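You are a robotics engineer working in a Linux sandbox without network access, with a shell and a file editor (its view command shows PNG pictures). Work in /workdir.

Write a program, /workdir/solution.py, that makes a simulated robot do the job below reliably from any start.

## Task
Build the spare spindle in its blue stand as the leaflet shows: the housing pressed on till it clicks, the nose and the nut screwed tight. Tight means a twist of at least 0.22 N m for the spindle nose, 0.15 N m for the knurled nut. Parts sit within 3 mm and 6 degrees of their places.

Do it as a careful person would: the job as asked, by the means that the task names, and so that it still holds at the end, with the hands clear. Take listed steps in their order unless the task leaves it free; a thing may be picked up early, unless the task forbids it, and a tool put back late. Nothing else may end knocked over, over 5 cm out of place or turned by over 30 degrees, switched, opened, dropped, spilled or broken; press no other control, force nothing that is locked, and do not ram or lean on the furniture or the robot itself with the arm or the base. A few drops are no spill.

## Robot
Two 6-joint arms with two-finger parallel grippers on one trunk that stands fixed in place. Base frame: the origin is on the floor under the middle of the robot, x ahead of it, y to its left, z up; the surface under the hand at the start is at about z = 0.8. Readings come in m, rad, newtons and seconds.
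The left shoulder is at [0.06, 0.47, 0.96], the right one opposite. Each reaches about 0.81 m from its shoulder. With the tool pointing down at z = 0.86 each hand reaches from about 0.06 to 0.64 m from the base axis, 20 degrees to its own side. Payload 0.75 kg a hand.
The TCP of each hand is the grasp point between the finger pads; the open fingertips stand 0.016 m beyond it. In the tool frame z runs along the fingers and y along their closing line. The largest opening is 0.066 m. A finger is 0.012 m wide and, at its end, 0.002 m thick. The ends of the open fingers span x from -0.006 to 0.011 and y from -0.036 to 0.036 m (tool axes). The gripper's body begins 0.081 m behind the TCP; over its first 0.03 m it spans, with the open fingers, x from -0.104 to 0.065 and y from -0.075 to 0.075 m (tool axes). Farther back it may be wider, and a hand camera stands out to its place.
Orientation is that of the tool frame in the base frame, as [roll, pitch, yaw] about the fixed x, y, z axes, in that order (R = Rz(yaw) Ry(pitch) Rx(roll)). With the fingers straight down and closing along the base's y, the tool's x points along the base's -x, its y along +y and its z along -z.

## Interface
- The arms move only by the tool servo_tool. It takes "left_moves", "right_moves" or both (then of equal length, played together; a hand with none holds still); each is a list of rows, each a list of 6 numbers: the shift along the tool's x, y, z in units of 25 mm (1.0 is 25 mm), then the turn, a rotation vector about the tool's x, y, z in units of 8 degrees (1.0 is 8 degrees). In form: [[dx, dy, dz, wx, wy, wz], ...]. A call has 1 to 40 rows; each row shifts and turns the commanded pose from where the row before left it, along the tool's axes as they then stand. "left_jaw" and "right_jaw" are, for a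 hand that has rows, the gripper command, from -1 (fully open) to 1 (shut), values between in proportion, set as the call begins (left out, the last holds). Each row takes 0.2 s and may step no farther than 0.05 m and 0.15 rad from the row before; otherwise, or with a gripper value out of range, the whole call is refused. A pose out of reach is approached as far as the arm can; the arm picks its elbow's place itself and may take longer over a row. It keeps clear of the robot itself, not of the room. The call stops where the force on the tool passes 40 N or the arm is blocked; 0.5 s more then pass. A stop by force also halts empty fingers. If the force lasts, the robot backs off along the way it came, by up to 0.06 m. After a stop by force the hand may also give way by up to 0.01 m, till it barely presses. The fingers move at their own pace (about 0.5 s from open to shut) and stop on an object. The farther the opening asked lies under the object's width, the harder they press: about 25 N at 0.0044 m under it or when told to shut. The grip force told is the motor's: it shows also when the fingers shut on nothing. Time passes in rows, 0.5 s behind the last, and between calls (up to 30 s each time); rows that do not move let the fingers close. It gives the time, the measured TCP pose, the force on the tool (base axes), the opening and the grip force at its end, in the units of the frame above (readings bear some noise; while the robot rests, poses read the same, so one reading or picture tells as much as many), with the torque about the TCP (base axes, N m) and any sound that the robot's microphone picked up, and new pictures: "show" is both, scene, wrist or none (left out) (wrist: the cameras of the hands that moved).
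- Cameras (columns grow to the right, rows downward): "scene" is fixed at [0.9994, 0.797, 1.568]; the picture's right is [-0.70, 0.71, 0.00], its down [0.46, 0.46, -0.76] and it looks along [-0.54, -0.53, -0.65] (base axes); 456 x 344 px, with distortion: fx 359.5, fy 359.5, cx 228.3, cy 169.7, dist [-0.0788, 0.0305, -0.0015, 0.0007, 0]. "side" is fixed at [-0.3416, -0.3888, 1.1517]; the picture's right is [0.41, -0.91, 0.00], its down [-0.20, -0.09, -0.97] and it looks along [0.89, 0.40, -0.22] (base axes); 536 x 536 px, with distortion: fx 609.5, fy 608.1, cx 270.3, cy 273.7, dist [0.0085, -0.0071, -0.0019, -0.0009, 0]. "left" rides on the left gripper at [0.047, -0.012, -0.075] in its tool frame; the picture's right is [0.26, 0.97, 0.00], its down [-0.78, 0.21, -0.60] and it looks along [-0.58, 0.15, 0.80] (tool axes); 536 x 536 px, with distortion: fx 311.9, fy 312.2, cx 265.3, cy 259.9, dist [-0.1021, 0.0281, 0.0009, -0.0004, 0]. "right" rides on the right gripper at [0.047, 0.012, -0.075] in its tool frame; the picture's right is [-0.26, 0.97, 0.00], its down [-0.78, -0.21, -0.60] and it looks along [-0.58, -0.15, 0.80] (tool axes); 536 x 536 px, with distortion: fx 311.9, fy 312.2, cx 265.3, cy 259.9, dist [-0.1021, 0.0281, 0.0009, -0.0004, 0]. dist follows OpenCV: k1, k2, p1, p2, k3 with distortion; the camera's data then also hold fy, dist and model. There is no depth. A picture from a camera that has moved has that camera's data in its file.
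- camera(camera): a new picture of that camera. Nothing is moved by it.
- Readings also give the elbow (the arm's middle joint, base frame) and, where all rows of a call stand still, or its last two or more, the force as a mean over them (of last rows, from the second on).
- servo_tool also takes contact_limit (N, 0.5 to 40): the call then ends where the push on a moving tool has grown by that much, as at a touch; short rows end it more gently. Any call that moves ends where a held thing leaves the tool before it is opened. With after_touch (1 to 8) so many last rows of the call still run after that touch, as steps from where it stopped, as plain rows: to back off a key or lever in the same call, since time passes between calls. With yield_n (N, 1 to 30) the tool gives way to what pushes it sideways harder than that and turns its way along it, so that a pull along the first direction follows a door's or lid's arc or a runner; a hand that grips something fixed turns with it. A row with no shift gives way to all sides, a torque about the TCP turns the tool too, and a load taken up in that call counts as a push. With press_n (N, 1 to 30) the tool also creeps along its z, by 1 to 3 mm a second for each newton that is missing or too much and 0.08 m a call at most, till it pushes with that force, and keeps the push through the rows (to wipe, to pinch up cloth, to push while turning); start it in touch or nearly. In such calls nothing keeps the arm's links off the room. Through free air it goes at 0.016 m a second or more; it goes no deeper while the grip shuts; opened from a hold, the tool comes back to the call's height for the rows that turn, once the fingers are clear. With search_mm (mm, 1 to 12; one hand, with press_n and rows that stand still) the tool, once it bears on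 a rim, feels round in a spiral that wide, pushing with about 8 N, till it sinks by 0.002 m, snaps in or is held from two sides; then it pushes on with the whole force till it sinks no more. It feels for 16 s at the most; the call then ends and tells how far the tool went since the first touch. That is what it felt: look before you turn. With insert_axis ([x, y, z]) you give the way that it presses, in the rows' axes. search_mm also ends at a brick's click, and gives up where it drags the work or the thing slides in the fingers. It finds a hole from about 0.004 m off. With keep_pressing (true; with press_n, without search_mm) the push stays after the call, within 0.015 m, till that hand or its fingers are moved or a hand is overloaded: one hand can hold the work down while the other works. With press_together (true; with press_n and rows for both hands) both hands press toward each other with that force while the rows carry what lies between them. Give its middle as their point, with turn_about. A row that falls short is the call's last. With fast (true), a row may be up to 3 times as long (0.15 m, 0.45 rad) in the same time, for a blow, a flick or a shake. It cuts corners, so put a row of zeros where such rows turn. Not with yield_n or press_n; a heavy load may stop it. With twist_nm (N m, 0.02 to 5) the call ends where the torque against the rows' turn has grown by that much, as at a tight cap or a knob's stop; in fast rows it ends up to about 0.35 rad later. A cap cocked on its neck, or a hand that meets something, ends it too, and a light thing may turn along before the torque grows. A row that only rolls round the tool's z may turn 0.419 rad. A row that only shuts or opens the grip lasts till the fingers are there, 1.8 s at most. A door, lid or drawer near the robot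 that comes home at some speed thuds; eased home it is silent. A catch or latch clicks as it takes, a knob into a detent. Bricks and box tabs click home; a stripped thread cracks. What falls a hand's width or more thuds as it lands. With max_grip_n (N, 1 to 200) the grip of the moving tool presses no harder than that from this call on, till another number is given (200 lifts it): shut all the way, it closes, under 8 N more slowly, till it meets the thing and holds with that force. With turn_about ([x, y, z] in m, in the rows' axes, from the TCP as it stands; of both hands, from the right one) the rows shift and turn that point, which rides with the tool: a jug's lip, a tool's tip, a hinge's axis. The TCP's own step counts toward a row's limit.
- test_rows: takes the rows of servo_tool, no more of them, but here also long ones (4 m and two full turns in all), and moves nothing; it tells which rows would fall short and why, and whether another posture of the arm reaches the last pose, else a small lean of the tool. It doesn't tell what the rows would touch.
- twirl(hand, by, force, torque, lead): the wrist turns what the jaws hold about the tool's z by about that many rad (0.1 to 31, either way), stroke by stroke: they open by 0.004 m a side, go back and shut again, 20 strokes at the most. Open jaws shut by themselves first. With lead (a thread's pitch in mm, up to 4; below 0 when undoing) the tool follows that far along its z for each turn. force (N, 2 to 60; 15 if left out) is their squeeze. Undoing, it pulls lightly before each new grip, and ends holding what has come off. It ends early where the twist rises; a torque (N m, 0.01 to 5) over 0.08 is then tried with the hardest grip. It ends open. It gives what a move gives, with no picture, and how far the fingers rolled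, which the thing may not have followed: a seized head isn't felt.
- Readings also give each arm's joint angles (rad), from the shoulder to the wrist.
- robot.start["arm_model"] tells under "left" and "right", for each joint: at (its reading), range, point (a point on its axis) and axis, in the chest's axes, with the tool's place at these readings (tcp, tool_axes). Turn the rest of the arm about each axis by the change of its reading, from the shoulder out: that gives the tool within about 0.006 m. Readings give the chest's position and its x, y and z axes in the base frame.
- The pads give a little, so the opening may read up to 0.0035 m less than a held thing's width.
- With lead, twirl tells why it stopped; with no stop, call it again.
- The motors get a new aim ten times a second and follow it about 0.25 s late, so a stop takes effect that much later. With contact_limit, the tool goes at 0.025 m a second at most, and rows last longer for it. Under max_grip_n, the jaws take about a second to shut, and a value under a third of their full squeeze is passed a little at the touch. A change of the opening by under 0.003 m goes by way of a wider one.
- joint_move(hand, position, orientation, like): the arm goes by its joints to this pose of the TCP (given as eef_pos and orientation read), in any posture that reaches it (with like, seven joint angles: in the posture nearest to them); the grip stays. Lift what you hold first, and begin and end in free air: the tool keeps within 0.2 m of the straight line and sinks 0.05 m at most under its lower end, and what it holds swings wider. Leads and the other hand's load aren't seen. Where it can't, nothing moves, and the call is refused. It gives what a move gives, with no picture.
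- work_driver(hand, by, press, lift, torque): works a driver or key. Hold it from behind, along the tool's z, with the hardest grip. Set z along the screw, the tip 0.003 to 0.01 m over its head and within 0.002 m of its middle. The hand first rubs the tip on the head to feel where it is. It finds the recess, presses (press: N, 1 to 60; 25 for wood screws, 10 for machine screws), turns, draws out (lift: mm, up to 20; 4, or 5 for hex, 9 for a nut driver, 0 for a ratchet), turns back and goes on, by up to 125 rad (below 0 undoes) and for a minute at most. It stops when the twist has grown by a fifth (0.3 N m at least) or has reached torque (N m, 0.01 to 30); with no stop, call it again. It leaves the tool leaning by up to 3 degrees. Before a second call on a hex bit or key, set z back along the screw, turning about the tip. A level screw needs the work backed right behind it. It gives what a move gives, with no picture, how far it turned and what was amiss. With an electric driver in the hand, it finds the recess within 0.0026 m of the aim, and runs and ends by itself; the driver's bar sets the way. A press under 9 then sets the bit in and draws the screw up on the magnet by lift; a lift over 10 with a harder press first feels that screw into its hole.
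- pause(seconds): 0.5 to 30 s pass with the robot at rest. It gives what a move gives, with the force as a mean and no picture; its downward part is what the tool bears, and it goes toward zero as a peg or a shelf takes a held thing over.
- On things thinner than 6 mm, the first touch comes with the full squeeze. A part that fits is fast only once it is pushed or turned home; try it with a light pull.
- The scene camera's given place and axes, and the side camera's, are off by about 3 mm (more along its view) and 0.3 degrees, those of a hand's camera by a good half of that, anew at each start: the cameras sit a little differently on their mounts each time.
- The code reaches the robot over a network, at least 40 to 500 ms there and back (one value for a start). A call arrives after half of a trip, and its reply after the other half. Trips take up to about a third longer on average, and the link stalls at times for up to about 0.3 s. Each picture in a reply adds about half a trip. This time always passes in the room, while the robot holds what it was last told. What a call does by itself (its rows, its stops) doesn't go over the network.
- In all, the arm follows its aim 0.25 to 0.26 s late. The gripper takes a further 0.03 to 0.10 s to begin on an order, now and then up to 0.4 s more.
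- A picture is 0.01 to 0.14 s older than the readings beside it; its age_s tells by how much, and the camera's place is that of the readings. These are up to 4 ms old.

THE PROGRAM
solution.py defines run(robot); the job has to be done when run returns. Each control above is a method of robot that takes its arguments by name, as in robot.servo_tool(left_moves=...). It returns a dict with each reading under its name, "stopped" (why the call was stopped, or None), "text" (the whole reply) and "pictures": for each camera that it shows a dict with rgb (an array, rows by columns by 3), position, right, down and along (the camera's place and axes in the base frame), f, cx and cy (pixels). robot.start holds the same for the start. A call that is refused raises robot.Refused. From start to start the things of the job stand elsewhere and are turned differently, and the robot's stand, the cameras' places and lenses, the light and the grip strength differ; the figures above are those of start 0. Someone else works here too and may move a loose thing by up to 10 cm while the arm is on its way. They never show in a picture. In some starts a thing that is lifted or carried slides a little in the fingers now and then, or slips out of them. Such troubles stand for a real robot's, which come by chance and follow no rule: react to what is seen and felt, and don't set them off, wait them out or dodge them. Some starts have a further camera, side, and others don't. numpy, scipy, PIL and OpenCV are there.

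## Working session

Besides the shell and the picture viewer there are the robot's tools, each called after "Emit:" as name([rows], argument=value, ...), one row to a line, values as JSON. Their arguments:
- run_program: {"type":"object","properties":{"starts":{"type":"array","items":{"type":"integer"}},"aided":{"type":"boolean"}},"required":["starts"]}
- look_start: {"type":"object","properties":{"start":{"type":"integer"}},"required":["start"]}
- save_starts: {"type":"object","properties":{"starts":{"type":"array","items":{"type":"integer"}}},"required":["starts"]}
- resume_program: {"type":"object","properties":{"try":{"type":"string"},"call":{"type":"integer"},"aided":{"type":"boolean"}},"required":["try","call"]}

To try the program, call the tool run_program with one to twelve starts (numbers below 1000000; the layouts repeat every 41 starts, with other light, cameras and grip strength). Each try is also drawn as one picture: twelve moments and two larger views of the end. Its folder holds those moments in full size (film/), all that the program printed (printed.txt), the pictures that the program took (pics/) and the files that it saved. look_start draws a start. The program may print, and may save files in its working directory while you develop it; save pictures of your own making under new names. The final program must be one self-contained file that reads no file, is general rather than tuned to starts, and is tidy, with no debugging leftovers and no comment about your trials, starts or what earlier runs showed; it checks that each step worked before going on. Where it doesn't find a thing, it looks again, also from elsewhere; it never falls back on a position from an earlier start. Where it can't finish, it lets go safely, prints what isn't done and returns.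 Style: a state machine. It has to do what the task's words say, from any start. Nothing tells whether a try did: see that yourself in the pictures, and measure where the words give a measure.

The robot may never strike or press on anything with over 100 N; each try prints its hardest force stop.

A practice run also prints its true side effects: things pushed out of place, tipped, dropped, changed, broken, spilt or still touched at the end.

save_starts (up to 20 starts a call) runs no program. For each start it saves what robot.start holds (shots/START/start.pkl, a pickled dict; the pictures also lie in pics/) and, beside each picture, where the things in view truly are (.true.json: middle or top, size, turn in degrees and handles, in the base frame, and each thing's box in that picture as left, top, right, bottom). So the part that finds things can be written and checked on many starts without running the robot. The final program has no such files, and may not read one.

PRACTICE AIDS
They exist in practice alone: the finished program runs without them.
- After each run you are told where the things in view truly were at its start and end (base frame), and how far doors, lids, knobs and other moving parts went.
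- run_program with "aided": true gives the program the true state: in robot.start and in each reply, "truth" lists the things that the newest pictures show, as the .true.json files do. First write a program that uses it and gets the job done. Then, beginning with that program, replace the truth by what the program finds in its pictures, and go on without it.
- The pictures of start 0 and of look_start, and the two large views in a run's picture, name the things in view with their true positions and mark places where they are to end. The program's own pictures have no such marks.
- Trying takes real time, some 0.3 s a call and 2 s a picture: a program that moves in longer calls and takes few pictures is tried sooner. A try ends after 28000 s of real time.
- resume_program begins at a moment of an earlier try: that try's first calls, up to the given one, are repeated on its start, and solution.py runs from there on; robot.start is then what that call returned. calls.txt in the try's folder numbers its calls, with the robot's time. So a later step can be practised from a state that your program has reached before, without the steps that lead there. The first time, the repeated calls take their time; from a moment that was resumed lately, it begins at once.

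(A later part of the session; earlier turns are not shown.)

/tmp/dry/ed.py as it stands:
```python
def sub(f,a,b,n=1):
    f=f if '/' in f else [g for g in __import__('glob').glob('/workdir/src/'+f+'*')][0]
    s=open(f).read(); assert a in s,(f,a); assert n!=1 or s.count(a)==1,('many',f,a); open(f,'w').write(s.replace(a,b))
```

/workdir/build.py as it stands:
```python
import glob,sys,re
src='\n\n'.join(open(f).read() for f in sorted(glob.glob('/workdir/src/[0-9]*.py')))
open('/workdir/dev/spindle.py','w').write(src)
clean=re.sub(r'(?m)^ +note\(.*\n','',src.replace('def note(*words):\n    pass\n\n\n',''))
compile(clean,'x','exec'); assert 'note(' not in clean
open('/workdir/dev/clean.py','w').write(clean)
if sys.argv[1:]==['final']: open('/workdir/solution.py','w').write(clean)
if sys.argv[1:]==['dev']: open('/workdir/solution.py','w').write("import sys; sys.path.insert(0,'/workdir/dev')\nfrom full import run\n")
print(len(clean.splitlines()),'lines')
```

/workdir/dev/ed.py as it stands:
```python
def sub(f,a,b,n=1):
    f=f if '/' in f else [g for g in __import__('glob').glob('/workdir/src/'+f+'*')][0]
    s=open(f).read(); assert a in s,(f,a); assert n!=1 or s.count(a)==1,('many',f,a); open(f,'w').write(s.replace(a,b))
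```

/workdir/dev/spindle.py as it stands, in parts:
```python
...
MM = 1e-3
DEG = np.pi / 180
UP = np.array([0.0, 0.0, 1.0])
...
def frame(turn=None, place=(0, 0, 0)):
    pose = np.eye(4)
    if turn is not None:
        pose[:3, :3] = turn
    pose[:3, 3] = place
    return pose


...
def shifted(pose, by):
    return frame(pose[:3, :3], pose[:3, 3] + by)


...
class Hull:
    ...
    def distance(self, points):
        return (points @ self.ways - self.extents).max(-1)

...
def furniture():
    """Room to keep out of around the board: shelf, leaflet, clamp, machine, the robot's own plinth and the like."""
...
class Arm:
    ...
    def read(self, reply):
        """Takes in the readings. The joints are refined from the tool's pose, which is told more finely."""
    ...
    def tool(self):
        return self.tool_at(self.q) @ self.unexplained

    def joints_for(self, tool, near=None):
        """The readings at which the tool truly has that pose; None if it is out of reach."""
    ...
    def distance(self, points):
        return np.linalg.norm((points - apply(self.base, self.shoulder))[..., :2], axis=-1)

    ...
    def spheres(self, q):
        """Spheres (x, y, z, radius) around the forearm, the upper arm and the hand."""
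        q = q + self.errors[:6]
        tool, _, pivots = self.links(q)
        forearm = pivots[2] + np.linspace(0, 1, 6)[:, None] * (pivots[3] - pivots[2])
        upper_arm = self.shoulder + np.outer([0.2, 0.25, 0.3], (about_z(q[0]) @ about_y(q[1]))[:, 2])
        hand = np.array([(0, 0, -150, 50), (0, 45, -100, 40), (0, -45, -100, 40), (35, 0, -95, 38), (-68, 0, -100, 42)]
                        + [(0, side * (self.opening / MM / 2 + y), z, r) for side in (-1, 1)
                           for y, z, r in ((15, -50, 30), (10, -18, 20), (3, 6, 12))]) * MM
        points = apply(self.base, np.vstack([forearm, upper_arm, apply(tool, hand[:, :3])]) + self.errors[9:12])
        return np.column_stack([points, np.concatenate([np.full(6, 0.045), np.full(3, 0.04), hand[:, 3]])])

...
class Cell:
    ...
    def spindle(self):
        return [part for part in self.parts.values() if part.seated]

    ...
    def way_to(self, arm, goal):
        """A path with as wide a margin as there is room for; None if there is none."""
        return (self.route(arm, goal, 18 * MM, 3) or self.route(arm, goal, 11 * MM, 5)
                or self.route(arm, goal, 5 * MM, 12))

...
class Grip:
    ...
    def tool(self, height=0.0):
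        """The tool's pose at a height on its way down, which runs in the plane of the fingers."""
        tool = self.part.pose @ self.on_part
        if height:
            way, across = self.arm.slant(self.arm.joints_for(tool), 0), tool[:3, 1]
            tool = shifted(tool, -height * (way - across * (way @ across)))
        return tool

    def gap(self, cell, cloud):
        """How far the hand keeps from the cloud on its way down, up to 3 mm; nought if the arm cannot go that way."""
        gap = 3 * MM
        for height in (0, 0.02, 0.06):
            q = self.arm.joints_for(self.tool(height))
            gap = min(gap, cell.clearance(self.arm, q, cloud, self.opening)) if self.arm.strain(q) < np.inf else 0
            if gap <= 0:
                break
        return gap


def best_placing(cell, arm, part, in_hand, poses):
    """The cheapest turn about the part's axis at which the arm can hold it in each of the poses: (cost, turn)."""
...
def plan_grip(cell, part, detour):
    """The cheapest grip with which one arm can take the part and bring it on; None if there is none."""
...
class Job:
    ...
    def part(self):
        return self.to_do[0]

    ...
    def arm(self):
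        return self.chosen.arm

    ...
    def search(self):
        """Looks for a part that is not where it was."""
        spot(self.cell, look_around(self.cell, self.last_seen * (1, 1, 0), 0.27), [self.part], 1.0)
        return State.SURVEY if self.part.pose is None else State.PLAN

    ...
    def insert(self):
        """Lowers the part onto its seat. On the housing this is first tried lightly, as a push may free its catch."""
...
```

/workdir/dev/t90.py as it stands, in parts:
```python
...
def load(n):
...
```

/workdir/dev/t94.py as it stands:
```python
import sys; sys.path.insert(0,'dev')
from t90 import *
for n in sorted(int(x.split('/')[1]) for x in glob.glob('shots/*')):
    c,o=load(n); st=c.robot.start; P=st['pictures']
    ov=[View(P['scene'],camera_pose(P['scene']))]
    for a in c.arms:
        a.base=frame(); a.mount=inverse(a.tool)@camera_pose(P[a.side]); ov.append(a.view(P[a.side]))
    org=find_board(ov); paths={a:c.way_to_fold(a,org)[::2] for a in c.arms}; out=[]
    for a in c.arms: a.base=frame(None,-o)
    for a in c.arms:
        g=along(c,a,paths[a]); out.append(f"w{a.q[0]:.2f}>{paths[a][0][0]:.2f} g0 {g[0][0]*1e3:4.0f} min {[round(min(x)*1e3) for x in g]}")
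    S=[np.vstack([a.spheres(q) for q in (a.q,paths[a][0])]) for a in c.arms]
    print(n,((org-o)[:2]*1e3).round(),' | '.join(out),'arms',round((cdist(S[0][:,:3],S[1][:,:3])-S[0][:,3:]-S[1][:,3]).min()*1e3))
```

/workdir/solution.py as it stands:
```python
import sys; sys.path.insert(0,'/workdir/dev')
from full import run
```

```bash
cd /workdir; cat > dev/t95.py <<'E'
import sys,glob,pickle; sys.path.insert(0,'dev')
import spindle; from spindle import *
np.set_printoptions(suppress=True,linewidth=200)
for f in ('296_579.8_GRIP','298_589.9_RECOVER','300_593.4_RECOVER','309_606.4_LIFT'):
    j,_,_=pickle.load(open(f'runs/060_start244/ck/{f}.pkl','rb')); c=j.cell; a=c.arms[1]
    s=a.spheres(a.q); print(f,a.q.round(3),(a.tool[:3,3]*1e3).round(),'err',(a.errors[:6]/DEG).round(1),(a.errors[9:12]*1e3).round())
    for k in (0,2): print('  ',k,((c.furniture[k].distance(s[:,:3])-s[:,3])*1e3).round())
    print((s[[0,1,6,7,8],:3]*1e3).round().tolist())
    if 'GRIP' in f:
        q=a.joints_for(j.chosen.tool(0.053)); s=a.spheres(q); print('goal',q.round(3))
        for k in (0,2): print('  ',k,((c.furniture[k].distance(s[:,:3])-s[:,3])*1e3).round())
L=[]
f=open('runs/060_start244/log.pkl','rb')
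try:
    while 1: L.append(pickle.load(f))
except EOFError: pass
print(len(L),type(L[0]))
for x in L[296:310]:
    r=[y for y in (x.values() if isinstance(x,dict) else x) if isinstance(y,dict) and 'text' in y]
    r=r[0] if r else x
    print(r['time_s'],r['right_joint angles'],r['right_elbow'],r['right_force'],(r['stopped'] or '')[:30])
E
python dev/t95.py; grep -ah "blocked" runs/0[3-6]*/notes.txt runs/0[3-6]*/printed.txt | cut -c1-150 | head; ls runs/060_start244/film
```

```text
296_579.8_GRIP [ 0.706 -0.044  2.004 -0.401  1.05   1.483] [ -16. -233.  155.] err [ 1.  -0.4  0.4 -2.3  1.5 -3.7] [12.  1.  1.]
   0 [130.  88.  66.  58.  87. 124. 176. 178. 180. 109. 149.  93. 146.  78. 127. 161. 188. 186. 209. 225.]
   2 [118. 114. 139. 175. 212. 249. 126. 126. 126. 234. 274. 195. 251. 203. 193. 202. 211. 277. 276. 274.]
[[-295.0, -380.0, 453.0], [-253.0, -343.0, 430.0], [-336.0, -416.0, 350.0], [-338.0, -418.0, 400.0], [-340.0, -419.0, 450.0]]
goal [ 0.414  0.835  1.114 -0.644  1.706  2.322]
   0 [ 20.  44.  76. 109. 141. 173.  36.  12.   8. 164. 175. 183. 216. 110. 201. 215. 225. 192. 207. 219.]
   2 [145. 168. 191. 215. 238. 261. 102. 118. 133. 219. 184. 200. 213. 146. 173. 158. 147. 156. 143. 134.]
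298_589.9_RECOVER [ 0.454  0.777  1.092 -0.645  1.777  2.321] [ 130. -314.  104.] err [ 1.  -0.4  0.4 -2.3  1.5 -3.7] [12.  1.  1.]
   0 [ 25.  51.  77. 103. 129. 160.  44.  22.  11. 151. 152. 164. 195.  89. 181. 195. 205. 169. 184. 197.]
   2 [150. 176. 202. 228. 254. 280. 104. 120. 135. 238. 202. 218. 231. 165. 191. 176. 165. 174. 161. 153.]
[[-104.0, -295.0, 324.0], [-53.0, -269.0, 306.0], [-204.0, -346.0, 294.0], [-173.0, -330.0, 330.0], [-142.0, -315.0, 366.0]]
300_593.4_RECOVER [ 0.439  0.815  1.105 -0.646  1.729  2.314] [ 136. -321.   80.] err [ 1.  -0.4  0.4 -2.3  1.5 -3.7] [12.  1.  1.]
   0 [ 24.  49.  76. 108. 140. 172.  38.  17.  11. 164. 170. 178. 211. 105. 196. 210. 221. 187. 202. 214.]
   2 [149. 174. 199. 224. 249. 273. 104. 120. 136. 231. 197. 211. 224. 158. 184. 169. 158. 169. 155. 147.]
[[-96.0, -296.0, 314.0], [-46.0, -271.0, 294.0], [-198.0, -346.0, 289.0], [-166.0, -330.0, 323.0], [-134.0, -314.0, 358.0]]
309_606.4_LIFT [ 0.399  0.932  1.115 -0.63   1.646  2.386] [ 137. -340.   14.] err [ 1.  -0.3  0.4 -2.3  1.5 -3.7] [12.  0.  1.]
   0 [ 32.  67. 101. 136. 171. 206.  39.  10.  12. 203. 215. 224. 257. 151. 241. 255. 265. 232. 247. 259.]
   2 [147. 168. 190. 211. 233. 254. 105. 121. 137. 212. 176. 194. 205. 140. 166. 151. 140. 149. 136. 128.]
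[[-76.0, -298.0, 283.0], [-27.0, -277.0, 255.0], [-182.0, -345.0, 271.0], [-146.0, -329.0, 301.0], [-109.0, -313.0, 331.0]]
608 <class 'dict'>
579.8 [0.705, -0.042, 0.0, 2.002, -0.4, 1.051, 1.482] [0.0994, -0.4411, 1.2605] [-2.4, -3.4, -1.5] 
588.6 [0.454, 0.75, 0.0, 1.077, -0.639, 1.789, 2.32] [0.2844, -0.3597, 1.1399] [-7.3, 0.1, 1.5] 
589.9 [0.454, 0.778, 0.0, 1.089, -0.644, 1.777, 2.32] [0.2851, -0.3594, 1.1344] [4.3, 3.2, -1.0] stopped in row 4 (right hand):
591.7 [0.452, 0.777, 0.0, 1.079, -0.641, 1.798, 2.32] [0.2881, -0.3607, 1.1344] [2.5, 3.6, -3.2] 
593.4 [0.44, 0.819, 0.0, 1.101, -0.646, 1.73, 2.314] [0.2978, -0.3571, 1.1232] [6.9, 3.0, -1.3] stopped in row 5 (right hand):
595.8 [0.44, 0.803, 0.0, 1.082, -0.637, 1.798, 2.327] [0.2929, -0.359, 1.1264] [6.4, 3.9, -5.5] 
597.4 [0.436, 0.806, 0.0, 1.117, -0.642, 1.703, 2.325] [0.2919, -0.3612, 1.1254] [-0.2, 3.1, 0.7] 
598.2 [0.435, 0.806, 0.0, 1.119, -0.642, 1.703, 2.325] [0.2919, -0.3612, 1.1254] [-0.5, 3.2, 1.7] 
600.3 [0.396, 0.855, 0.0, 1.14, -0.646, 1.665, 2.337] [0.3046, -0.3661, 1.1122] [-4.7, -3.0, 0.3] 
602.1 [0.38, 0.899, 0.0, 1.14, -0.637, 1.641, 2.372] [0.3109, -0.3684, 1.0989] [0.3, -1.0, 1.1] 
602.9 [0.38, 0.899, 0.0, 1.14, -0.637, 1.641, 2.372] [0.3109, -0.3684, 1.0989] [0.8, -0.2, 1.7] 
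604.2 [0.398, 0.927, 0.0, 1.117, -0.628, 1.646, 2.381] [0.3126, -0.3638, 1.0926] [-6.1, -2.2, 2.0] 
605.0 [0.398, 0.932, 0.0, 1.114, -0.628, 1.646, 2.382] [0.3156, -0.3631, 1.0912] [-5.5, -2.5, 0.9] 
606.4 [0.398, 0.934, 0.0, 1.114, -0.628, 1.644, 2.386] [0.3156, -0.3631, 1.0912] [0.8, 0.8, 3.0] 
[763] PRINT CHECK: the left arm was stopped: stopped in row 5 (left hand): the arm was blocked; the commanded pose is now the measured one
[155] PRINT ALIGN: the right arm was stopped: stopped in row 6 (right hand): the arm was blocked; the commanded pose is now the measured one
[158] PRINT ALIGN: the right arm was stopped: stopped in row 6 (right hand): the arm was blocked; the commanded pose is now the measured one
[142] PRINT ALIGN: the right arm was stopped: stopped in row 5 (right hand): the arm was blocked; the commanded pose is now the measured one
[145] PRINT ALIGN: the right arm was stopped: stopped in row 14 (right hand): the arm was blocked; the commanded pose is now the measured one
[148] PRINT ALIGN: the right arm was stopped: stopped in row 6 (right hand): the arm was blocked; the commanded pose is now the measured one
[151] PRINT ALIGN: the right arm was stopped: stopped in row 9 (right hand): the arm was blocked; the commanded pose is now the measured one
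[113] PRINT ALIGN: the right arm was stopped: stopped in row 6 (right hand): the arm was blocked; the commanded pose is now the measured one
[116] PRINT ALIGN: the right arm was stopped: stopped in row 6 (right hand): the arm was blocked; the commanded pose is now the measured one
[687] PRINT CHECK: the right arm was stopped: stopped in row 4 (right hand): the arm was blocked (upper arm on something outside); the commanded pose 
00_0s.png
01_38s.png
02_102s.png
03_131s.png
04_198s.png
05_286s.png
06_405s.png
07_561s.png
08_771s.png
09_905s.png
10_1058s.png
11_1220s.png
```

```bash
cd /workdir; cp -r src ckpt/src_060; cd dev; cat > ed59.py <<'E'
from ed import sub
sub('60','''        spheres = arm.spheres(q)
        forearm = spheres[:6]
        gaps += [(hull.distance(spheres[:, :3]) - spheres[:, 3]).min() for hull in self.furniture]
''','''        spheres = arm.spheres(q)
        forearm = spheres[:6]
        gaps.append(self.elbow_room(spheres).min())
''')
sub('60','''    def clearance(self, arm, q, cloud, opening=None, carrying=True):
''','''    def elbow_room(self, spheres):
        """How far each sphere keeps from the furniture."""
        return np.min([hull.distance(spheres[:, :3]) for hull in self.furniture], axis=0) - spheres[:, 3]

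    def clearance(self, arm, q, cloud, opening=None, carrying=True):
''')
sub('60','''            gaps = np.min([hull.distance(spheres[:, :3] - origin) for hull in self.furniture], axis=0) - spheres[:, 3]
''','''            gaps = self.elbow_room(spheres - np.append(origin, 0))
''')
sub('70','''def best_placing(''','''    def tightness(self, cell):
        """The cost of the arm's coming close to the furniture on that way."""
        spheres = np.vstack([self.arm.spheres(self.arm.joints_for(self.tool(height))) for height in (0, 0.06)])
        return (max(30 * MM - cell.elbow_room(spheres).min(), 0) / (8 * MM)) ** 2


def best_placing(''')
E
python ed59.py; cd ..; python - <<'E'
s=open('src/70_skills.py').read().replace('        return gap\n\n\n    def tightness','        return gap\n\n    def tightness'); open('src/70_skills.py','w').write(s)
E
python build.py; cat > dev/t96.py <<'E'
import sys,glob,pickle; sys.path.insert(0,'dev')
import spindle; from spindle import *
np.set_printoptions(suppress=True,linewidth=200)
n=0
for f in sorted(glob.glob('runs/05[3-7]_*/ck/*.pkl')+glob.glob('runs/060_*/ck/*.pkl')):
    if not re.search('GRIP|LIFT|ALIGN|INSERT|RELEASE|CHECK|RECOVER',f): continue
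    try: j,_,_=pickle.load(open(f,'rb'))
    except Exception: continue
    c=j.cell; c.furniture=furniture(); n+=1
    for a in c.arms:
        s=a.spheres(a.q); g=np.array([h.distance(s[:,:3])-s[:,3] for h in c.furniture])
        if g.min()<0.03: print(f[5:],j.part.name,a.side,np.array(np.unravel_index(g.argmin(),g.shape)),round(g.min()*1e3))
print(n)
E
python dev/t96.py | tail -40; grep -al "upper arm on" runs/*/notes.txt
```

```text
2396 lines
060_start240/ck/623_1423.5_RECOVER.pkl knurled nut left [1 4] 29
060_start240/ck/629_1434.7_CHECK.pkl knurled nut left [1 5] 8
060_start240/ck/675_1588.2_CHECK.pkl knurled nut left [1 5] 23
060_start240/ck/75_207.0_LIFT.pkl small bearing left [ 7 15] 16
060_start241/ck/129_371.9_LIFT.pkl rotor left [ 1 10] 9
060_start241/ck/131_378.1_ALIGN.pkl rotor left [ 1 10] 11
060_start241/ck/164_446.1_LIFT.pkl motor housing left [1 5] 7
060_start241/ck/166_451.7_ALIGN.pkl motor housing left [1 5] 15
060_start241/ck/215_541.1_LIFT.pkl cooling fan left [ 1 13] 21
060_start241/ck/217_544.1_ALIGN.pkl cooling fan left [ 1 13] 22
060_start241/ck/287_679.8_LIFT.pkl spindle nose right [0 1] 7
060_start241/ck/289_684.7_ALIGN.pkl spindle nose right [0 2] 5
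060_start241/ck/377_891.9_CHECK.pkl spindle nose left [7 9] 9
060_start241/ck/378_892.9_GRIP.pkl dust ring left [7 9] 9
060_start241/ck/482_1124.5_CHECK.pkl brass collet right [0 1] 7
060_start241/ck/495_1162.0_LIFT.pkl long trimming burr right [0 1] 5
060_start241/ck/497_1168.1_ALIGN.pkl long trimming burr right [0 2] 4
060_start241/ck/545_1260.1_LIFT.pkl knurled nut right [ 7 19] 17
060_start241/ck/547_1265.1_ALIGN.pkl knurled nut right [ 7 16] 28
060_start241/ck/636_1476.3_CHECK.pkl knurled nut left [1 4] 24
060_start241/ck/63_231.9_LIFT.pkl rear cover left [ 7 14] 20
060_start244/ck/133_286.3_LIFT.pkl rotor left [ 1 10] 16
060_start244/ck/135_291.9_ALIGN.pkl rotor left [ 1 10] 16
060_start244/ck/256_499.0_LIFT.pkl large bearing right [ 7 19] 23
060_start244/ck/289_563.9_RECOVER.pkl spindle nose right [0 1] 6
060_start244/ck/298_589.9_GRIP.pkl spindle nose right [0 8] 11
060_start244/ck/298_589.9_RECOVER.pkl spindle nose right [0 8] 11
060_start244/ck/300_593.4_GRIP.pkl spindle nose right [0 8] 11
060_start244/ck/300_593.4_RECOVER.pkl spindle nose right [0 8] 11
060_start244/ck/309_606.4_LIFT.pkl spindle nose right [0 7] 10
060_start244/ck/311_608.8_ALIGN.pkl spindle nose right [0 8] 7
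060_start244/ck/37_111.2_LIFT.pkl rear cover left [ 7 18] 8
060_start244/ck/394_783.6_CHECK.pkl spindle nose left [7 9] 8
060_start244/ck/395_784.4_GRIP.pkl dust ring left [7 9] 8
060_start244/ck/407_816.4_LIFT.pkl dust ring left [ 7 14] 18
060_start244/ck/475_937.1_LIFT.pkl long trimming burr right [0 2] 6
060_start244/ck/477_942.8_ALIGN.pkl long trimming burr right [0 2] 2
060_start244/ck/508_994.4_LIFT.pkl knurled nut right [ 7 18] 1
060_start244/ck/603_1197.5_CHECK.pkl knurled nut left [1 5] 23
2089
runs/051_start174/notes.txt
runs/060_start244/notes.txt
```

```bash
cd /workdir; sed -i 's|s=a.spheres(a.q); g=|s=a.spheres(a.q)[6:9]; g=|; s|g.min()<0.03|g.min()<0.035|' dev/t96.py; python dev/t96.py | awk '{printf "%s %s %s %s%s %s;  ", substr($1,1,12), $3,$(NF-3),$(NF-2),$(NF-1),$NF} NR%3==0{print ""}'; grep -a -B6 -A2 "upper arm on" runs/051_start174/notes.txt | cut -c1-200
```

```text
054_start175 nut right [02] 17;  054_start175 nut right [02] 19;  054_start175 nut right [02] 21;  
060_start233 nut right [02] 21;  060_start237 trimming right [02] 23;  060_start244 nose right [02] 11;  
060_start244 nose right [02] 11;  060_start244 nose right [02] 11;  060_start244 nose right [02] 11;  
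060_start244 nose right [01] 10;  060_start244 nose right [02] 7;  [676] #130 look_at_spindle<take<click [ 0.4  0.2 45. ] tilt [0. 0.] guide [  0.4   0.2 117. ] [0. 0.] stand:269/0.31 housing:296/0.34 r:0.47,1.9mm
[678] #131 look_at_spindle<take<click [ 0.4  0.2 45. ] tilt [0. 0.] guide [  0.4   0.2 117. ] [0. 0.] stand:268/0.28 housing:307/0.31 r:0.45,0.2mm
[679] hold right open 66.0 pinch [-2.8  6.5 81.6] F [ 0.8 -0.7 -3.5]
[680] hold right open 66.0 pinch [-4.7  7.  80.2] F [-0.6 -0.2  1.6]
[682] hold right open 51.8 pinch [-3.4  6.9 80.8] F [ 3.8  3.4 -3.6]
[685] == CHECK knurled nut t=1806 real=2468 cpu=195
[687] PRINT CHECK: the right arm was stopped: stopped in row 4 (right hand): the arm was blocked (upper arm on something outside); the commanded pose is now the measured one
[687] == RECOVER knurled nut t=1818 real=2496 cpu=201
[690] == CHECK knurled nut t=1822 real=2505 cpu=201
[692] PRINT CHECK: the right arm was stopped: stopped in row 5 (right hand): the arm was blocked (upper arm on something outside); the commanded pose is now the measured one
[692] == RECOVER knurled nut t=1831 real=2528 cpu=207
[695] == CHECK knurled nut t=1835 real=2538 cpu=208
[697] PRINT CHECK: the right arm was stopped: stopped in row 16 (right hand): the arm was blocked (upper arm on something outside); the commanded pose is now the measured one
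[697] == RECOVER knurled nut t=1851 real=2584 cpu=219
[700] == CHECK knurled nut t=1856 real=2588 cpu=219awk: cmd. line:1: (FILENAME=- FNR=12) fatal: attempt to access field -2
```

```bash
cd /workdir; cp ckpt/src_060/70_skills.py src/; sed -i 's|np.full(3, 0.04), hand|np.full(3, 0.056), hand|' src/50_arm.py; python build.py; cat > dev/t97.py <<'E'
import sys,glob,pickle,time; sys.path.insert(0,'dev')
import spindle; from spindle import *
np.set_printoptions(suppress=True,linewidth=200)
spindle.note=lambda *a:print('  ',*a,end=' ')
for xy in ((135,-349),(135,-300),(100,-370),(160,-330),(60,-380),(170,-280)):
    j,_,_=pickle.load(open('runs/060_start244/ck/296_579.8_PLAN.pkl','rb')); c=j.cell; p=j.part
    p.pose=frame(None,np.array([*xy,-10])*MM); print(xy,end='')
    g=plan_grip(c,p,4)
    if g:
        a=g.arm; qs=[a.joints_for(g.tool(h)) for h in (0,0.02,0.053)]; up=a.joints_for(shifted(g.tool(),UP*.045))
        print([round(c.elbow_room(a.spheres(q))[6:9].min()*1e3) for q in qs+[up]],qs[0].round(2),bool(c.way_to(a,qs[2])))
    else: print()
E
python dev/t97.py
```

```text
2391 lines
(135, -349)   plan spindle nose 3.93 right 42 66 [5, 12, 22, 20] [ 0.42  0.64  1.63 -0.79  1.09  2.2 ] True
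(135, -300)   plan spindle nose 3.49 right 42 66 [4, 2, 3, 1] [ 0.48  0.83  1.24 -0.59  1.46  2.32] True
(100, -370)   plan spindle nose 3.7 right 50 66 [6, 13, 24, 21] [ 0.44  0.65  1.68 -0.83  1.24  2.4 ] True
(160, -330)   plan spindle nose inf 
(60, -380)   plan spindle nose 3.41 right 42 66 [36, 48, 68, 63] [ 0.43  0.45  2.   -0.87  0.98  2.36] True
(170, -280)   plan spindle nose 1.74 right 42 66 [8, 10, 8, 7] [ 0.5   0.9   1.11 -0.65  1.43  2.17] True
```

```bash
cd /workdir; grep -a -B7 -A10 "held thing left" runs/060_start240/notes.txt | cut -c1-190; rm -f dev/cfg.txt; python dev/t94.py | awk -F'|' '{split($1,a," "); print a[1],$2}' | awk '{printf "%s %s %s %s;  ", $1,$2,$7,$NF} NR%5==0{print ""}'; python build.py final; python dev/unused.py; awk 'length>120' solution.py | wc -l; diff ckpt/solution_055.py solution.py
```

```text
[613] regrip right open 23.7 pinch [ -0.2   0.7 186.5] F [-8.5 -7.6 -0.1] True
[614] turn right open 23.5 pinch [ -0.5   0.4 186.6] F [-3.1 -8.1 -0.2] 1 0.24 False 0.0142 [ -0.5  -0.4 164.7] True
[616] regrip right open 24.1 pinch [ -0.6   0.1 187.1] F [-3.9 -4.   0.7] True
[617] turn right open 24.2 pinch [ -0.3  -0.5 186.7] F [-3.8 -8.3  0.6] 3 0.24 False 0.0141 [ -0.2  -0.2 164.9] True
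[619] regrip right open 24.3 pinch [  0.2  -0.  187.7] F [-7.6 -8.9  0.4] True
[620] turn right open 23.4 pinch [  0.   -0.8 186.8] F [-2.8 -9.1 -0.3] 2 0.222 False 0.0144 [ -0.4  -0.2 164.9] True
[622] regrip right open 23.4 pinch [ -0.8   1.  187.1] F [-3.2 -3.2 -0.4] True
[623] PRINT SCREW: the right arm was stopped: stopped in row 20 (left hand): the held thing left the tool; the commanded pose is now the measured one
[623] == RECOVER knurled nut t=1424 real=2029 cpu=71
[629] == CHECK knurled nut t=1435 real=2049 cpu=71
[633] #115 find_on_spindle<check [  0.4  -0.2 174.1] tilt [-0.6 -0.5] stand:22/0.75 nut:96/0.74 stand:62/0.73 nut:109/0.72 l:0.73,1.0mm r:0.71,0.7mm
[633] == SCREW knurled nut t=1454 real=2061 cpu=71
[633] screwing right 17.0 106.04157301728031 1.0415730172803264 [ 0.34 -0.92  0.17]
[637] #116 look_at_spindle<take<screw  housing:9/0.42 l:0.65,0.9mm
[639] #117 look_at_spindle<take<screw  housing:3/0.77 l:0.64,0.2mm
[640] hold left open 48.1 pinch [ -0.9   0.7 167.1] F [-1.6  2.7  1.7]
[641] hold left open 48.1 pinch [  0.4  -3.2 169.1] F [-2.5  3.1  0.7]
[642] gap left open 23.9 pinch [  0.9  -3.5 169.1] F [-2.4  3.6  1.1]
0 w0.87>0.98 39, 79;  1 w1.04>1.04 49, 134;  2 w0.87>0.98 39, 134;  3 w0.93>0.93 113, 115;  4 w0.41>0.71 60, 119;  
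5 w0.89>0.99 41, 58;  6 w0.87>0.93 29, 113;  7 w0.73>0.98 40, 115;  8 w0.72>0.89 23, 67;  9 w0.70>0.70 48, 156;  
10 w1.04>1.04 50, 119;  11 w0.67>0.76 32, 141;  12 w0.68>0.96 36, 66;  13 w0.33>0.33 51, 228;  14 w0.92>0.92 28, 65;  
15 w0.90>0.90 25, 91;  16 w0.92>0.92 28, 87;  17 w0.88>0.88 103, 119;  18 w0.86>0.86 85, 131;  19 w0.89>0.94 31, 109;  
20 w0.91>0.91 43, 94;  21 w0.87>0.87 158, 109;  22 w0.89>0.94 31, 123;  23 w0.50>0.89 56, 38;  24 w1.05>1.05 107, 106;  
25 w0.94>0.94 78, 168;  26 w0.93>0.93 30, 118;  27 w0.67>0.67 53, 99;  28 w0.88>0.94 31, 116;  29 w0.90>0.95 34, 72;  
30 w0.69>0.97 37, 111;  31 w0.86>0.86 121, 144;  32 w0.86>0.86 50, 100;  33 w-0.64>-0.64 -29, 613;  34 w0.88>0.88 20, 105;  
35 w0.90>0.90 24, 116;  36 w0.87>0.92 28, 72;  37 w0.89>0.89 66, 93;  38 w0.65>0.65 48, 180;  39 w0.88>0.88 54, 81;  
40 w1.04>1.04 50, 104;  64 w0.65>0.85 48, 90;  105 w0.54>0.78 36, 103;  146 w0.51>0.89 57, 93;  187 w0.53>0.90 58, 105;  
221 w0.88>0.93 30, 116;  228 w0.30>0.81 43, 89;  269 w0.85>0.85 48, 73;  310 w0.65>0.85 48, 138;  351 w0.63>0.84 46, 174;  
2391 lines
import numpy
arg edges eye
arg edges step
arg hides eye
no doc: ['frame', 'edges', 'edges', 'hides', 'hides', 'score']
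0
380a381,382
> # These would tip over between the fingers if they were pressed on a rim.
> TIPPING = ("small bearing", "brass collet", "long trimming burr")
801c803
<         return np.column_stack([points, np.concatenate([np.full(6, 0.045), np.full(3, 0.04), hand[:, 3]])])
---
>         return np.column_stack([points, np.concatenate([np.full(6, 0.045), np.full(3, 0.056), hand[:, 3]])])
1112a1115,1118
>     def elbow_room(self, spheres):
>         """How far each sphere keeps from the furniture."""
>         return np.min([hull.distance(spheres[:, :3]) for hull in self.furniture], axis=0) - spheres[:, 3]
> 
1133c1139
<         gaps += [(hull.distance(spheres[:, :3]) - spheres[:, 3]).min() for hull in self.furniture]
---
>         gaps.append(self.elbow_room(spheres).min())
1202,1206c1208,1221
<     def fold(self):
<         """Parks both arms before anything is known: each hand is drawn in to its shoulder before the waist turns."""
<         tucked = [-1.0, 2.55, 0, 1.15, 0]
<         reply = self.follow({arm: [np.array([waist, *tucked]) for waist in np.repeat([arm.q[0], arm.parked[0]], 2)]
<                              + [arm.parked] for arm in self.arms})
---
>     def way_to_fold(self, arm, origin):
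>         """A path on which the hand swings away from furniture that is near, is drawn in to the shoulder, and parks."""
>         tucked, options = [-1.0, 2.55, 0, 1.15, 0], []
>         for share in (0, 0.2, 0.4, 0.6):
>             waist = arm.q[0] + share * (arm.parked[0] - arm.q[0])
>             corners = np.array([arm.q, [waist, *arm.q[1:]], [waist, *tucked], [arm.parked[0], *tucked]])
>             spheres = np.vstack([arm.spheres(q) for q in np.linspace(corners[:-1], corners[1:], 10).reshape(-1, 6)])
>             gaps = self.elbow_room(spheres - np.append(origin, 0))
>             options.append((share + (np.maximum(1 - gaps / 0.042, 0) ** 2).sum(), corners[1:]))
>         return [*np.repeat(min(options, key=price)[1], 2, axis=0), arm.parked]
> 
>     def fold(self, origin):
>         """Parks both arms while no more is known than roughly where the board's origin lies."""
>         reply = self.follow({arm: self.way_to_fold(arm, origin) for arm in self.arms})
2135c2150
<         self.cell.fold()
---
>         self.cell.fold(find_board(self.overviews))
2232a2248
>         lightly = cell.parts["motor housing"].seated and self.visits[State.INSERT] + self.visits[State.RELEASE] < 3
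2234c2250
<             bears = lower(cell, arm, cell.parts["motor housing"].seated and self.visits[State.INSERT] == 1)
---
>             bears = lower(cell, arm, lightly)
2235a2252,2253
>             if not seen or astray(cell, part, -UP, 7 * MM, 15 * DEG):
>                 return State.LIFT
2239c2257
<             if press is None or part.name == "small bearing" or seen and astray(cell, part, -UP, 4 * MM, 6 * DEG):
---
>             if press is None or bears and part.name in TIPPING or astray(cell, part, -UP, 4 * MM, 6 * DEG):
2362a2381,2382
>         if self.cell.parts["motor housing"].seated and not self.cell.latched:
>             left.append("the motor housing is not clicked home")
```

```bash
cd /workdir; cp solution.py ckpt/solution_061.py; cp -r src ckpt/src_061; head -8 solution.py
```

```text
"""Builds the spare spindle in its blue stand, in the order of the leaflet.

All places are kept in the frame of the kit board: the origin is on the mat under the middle of the stand, z is up.
The hand cameras fit wire models to the edges in their pictures. That finds the parts, and it also corrects each
arm's readings, which are off by some degrees.
"""
import collections
import enum
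```

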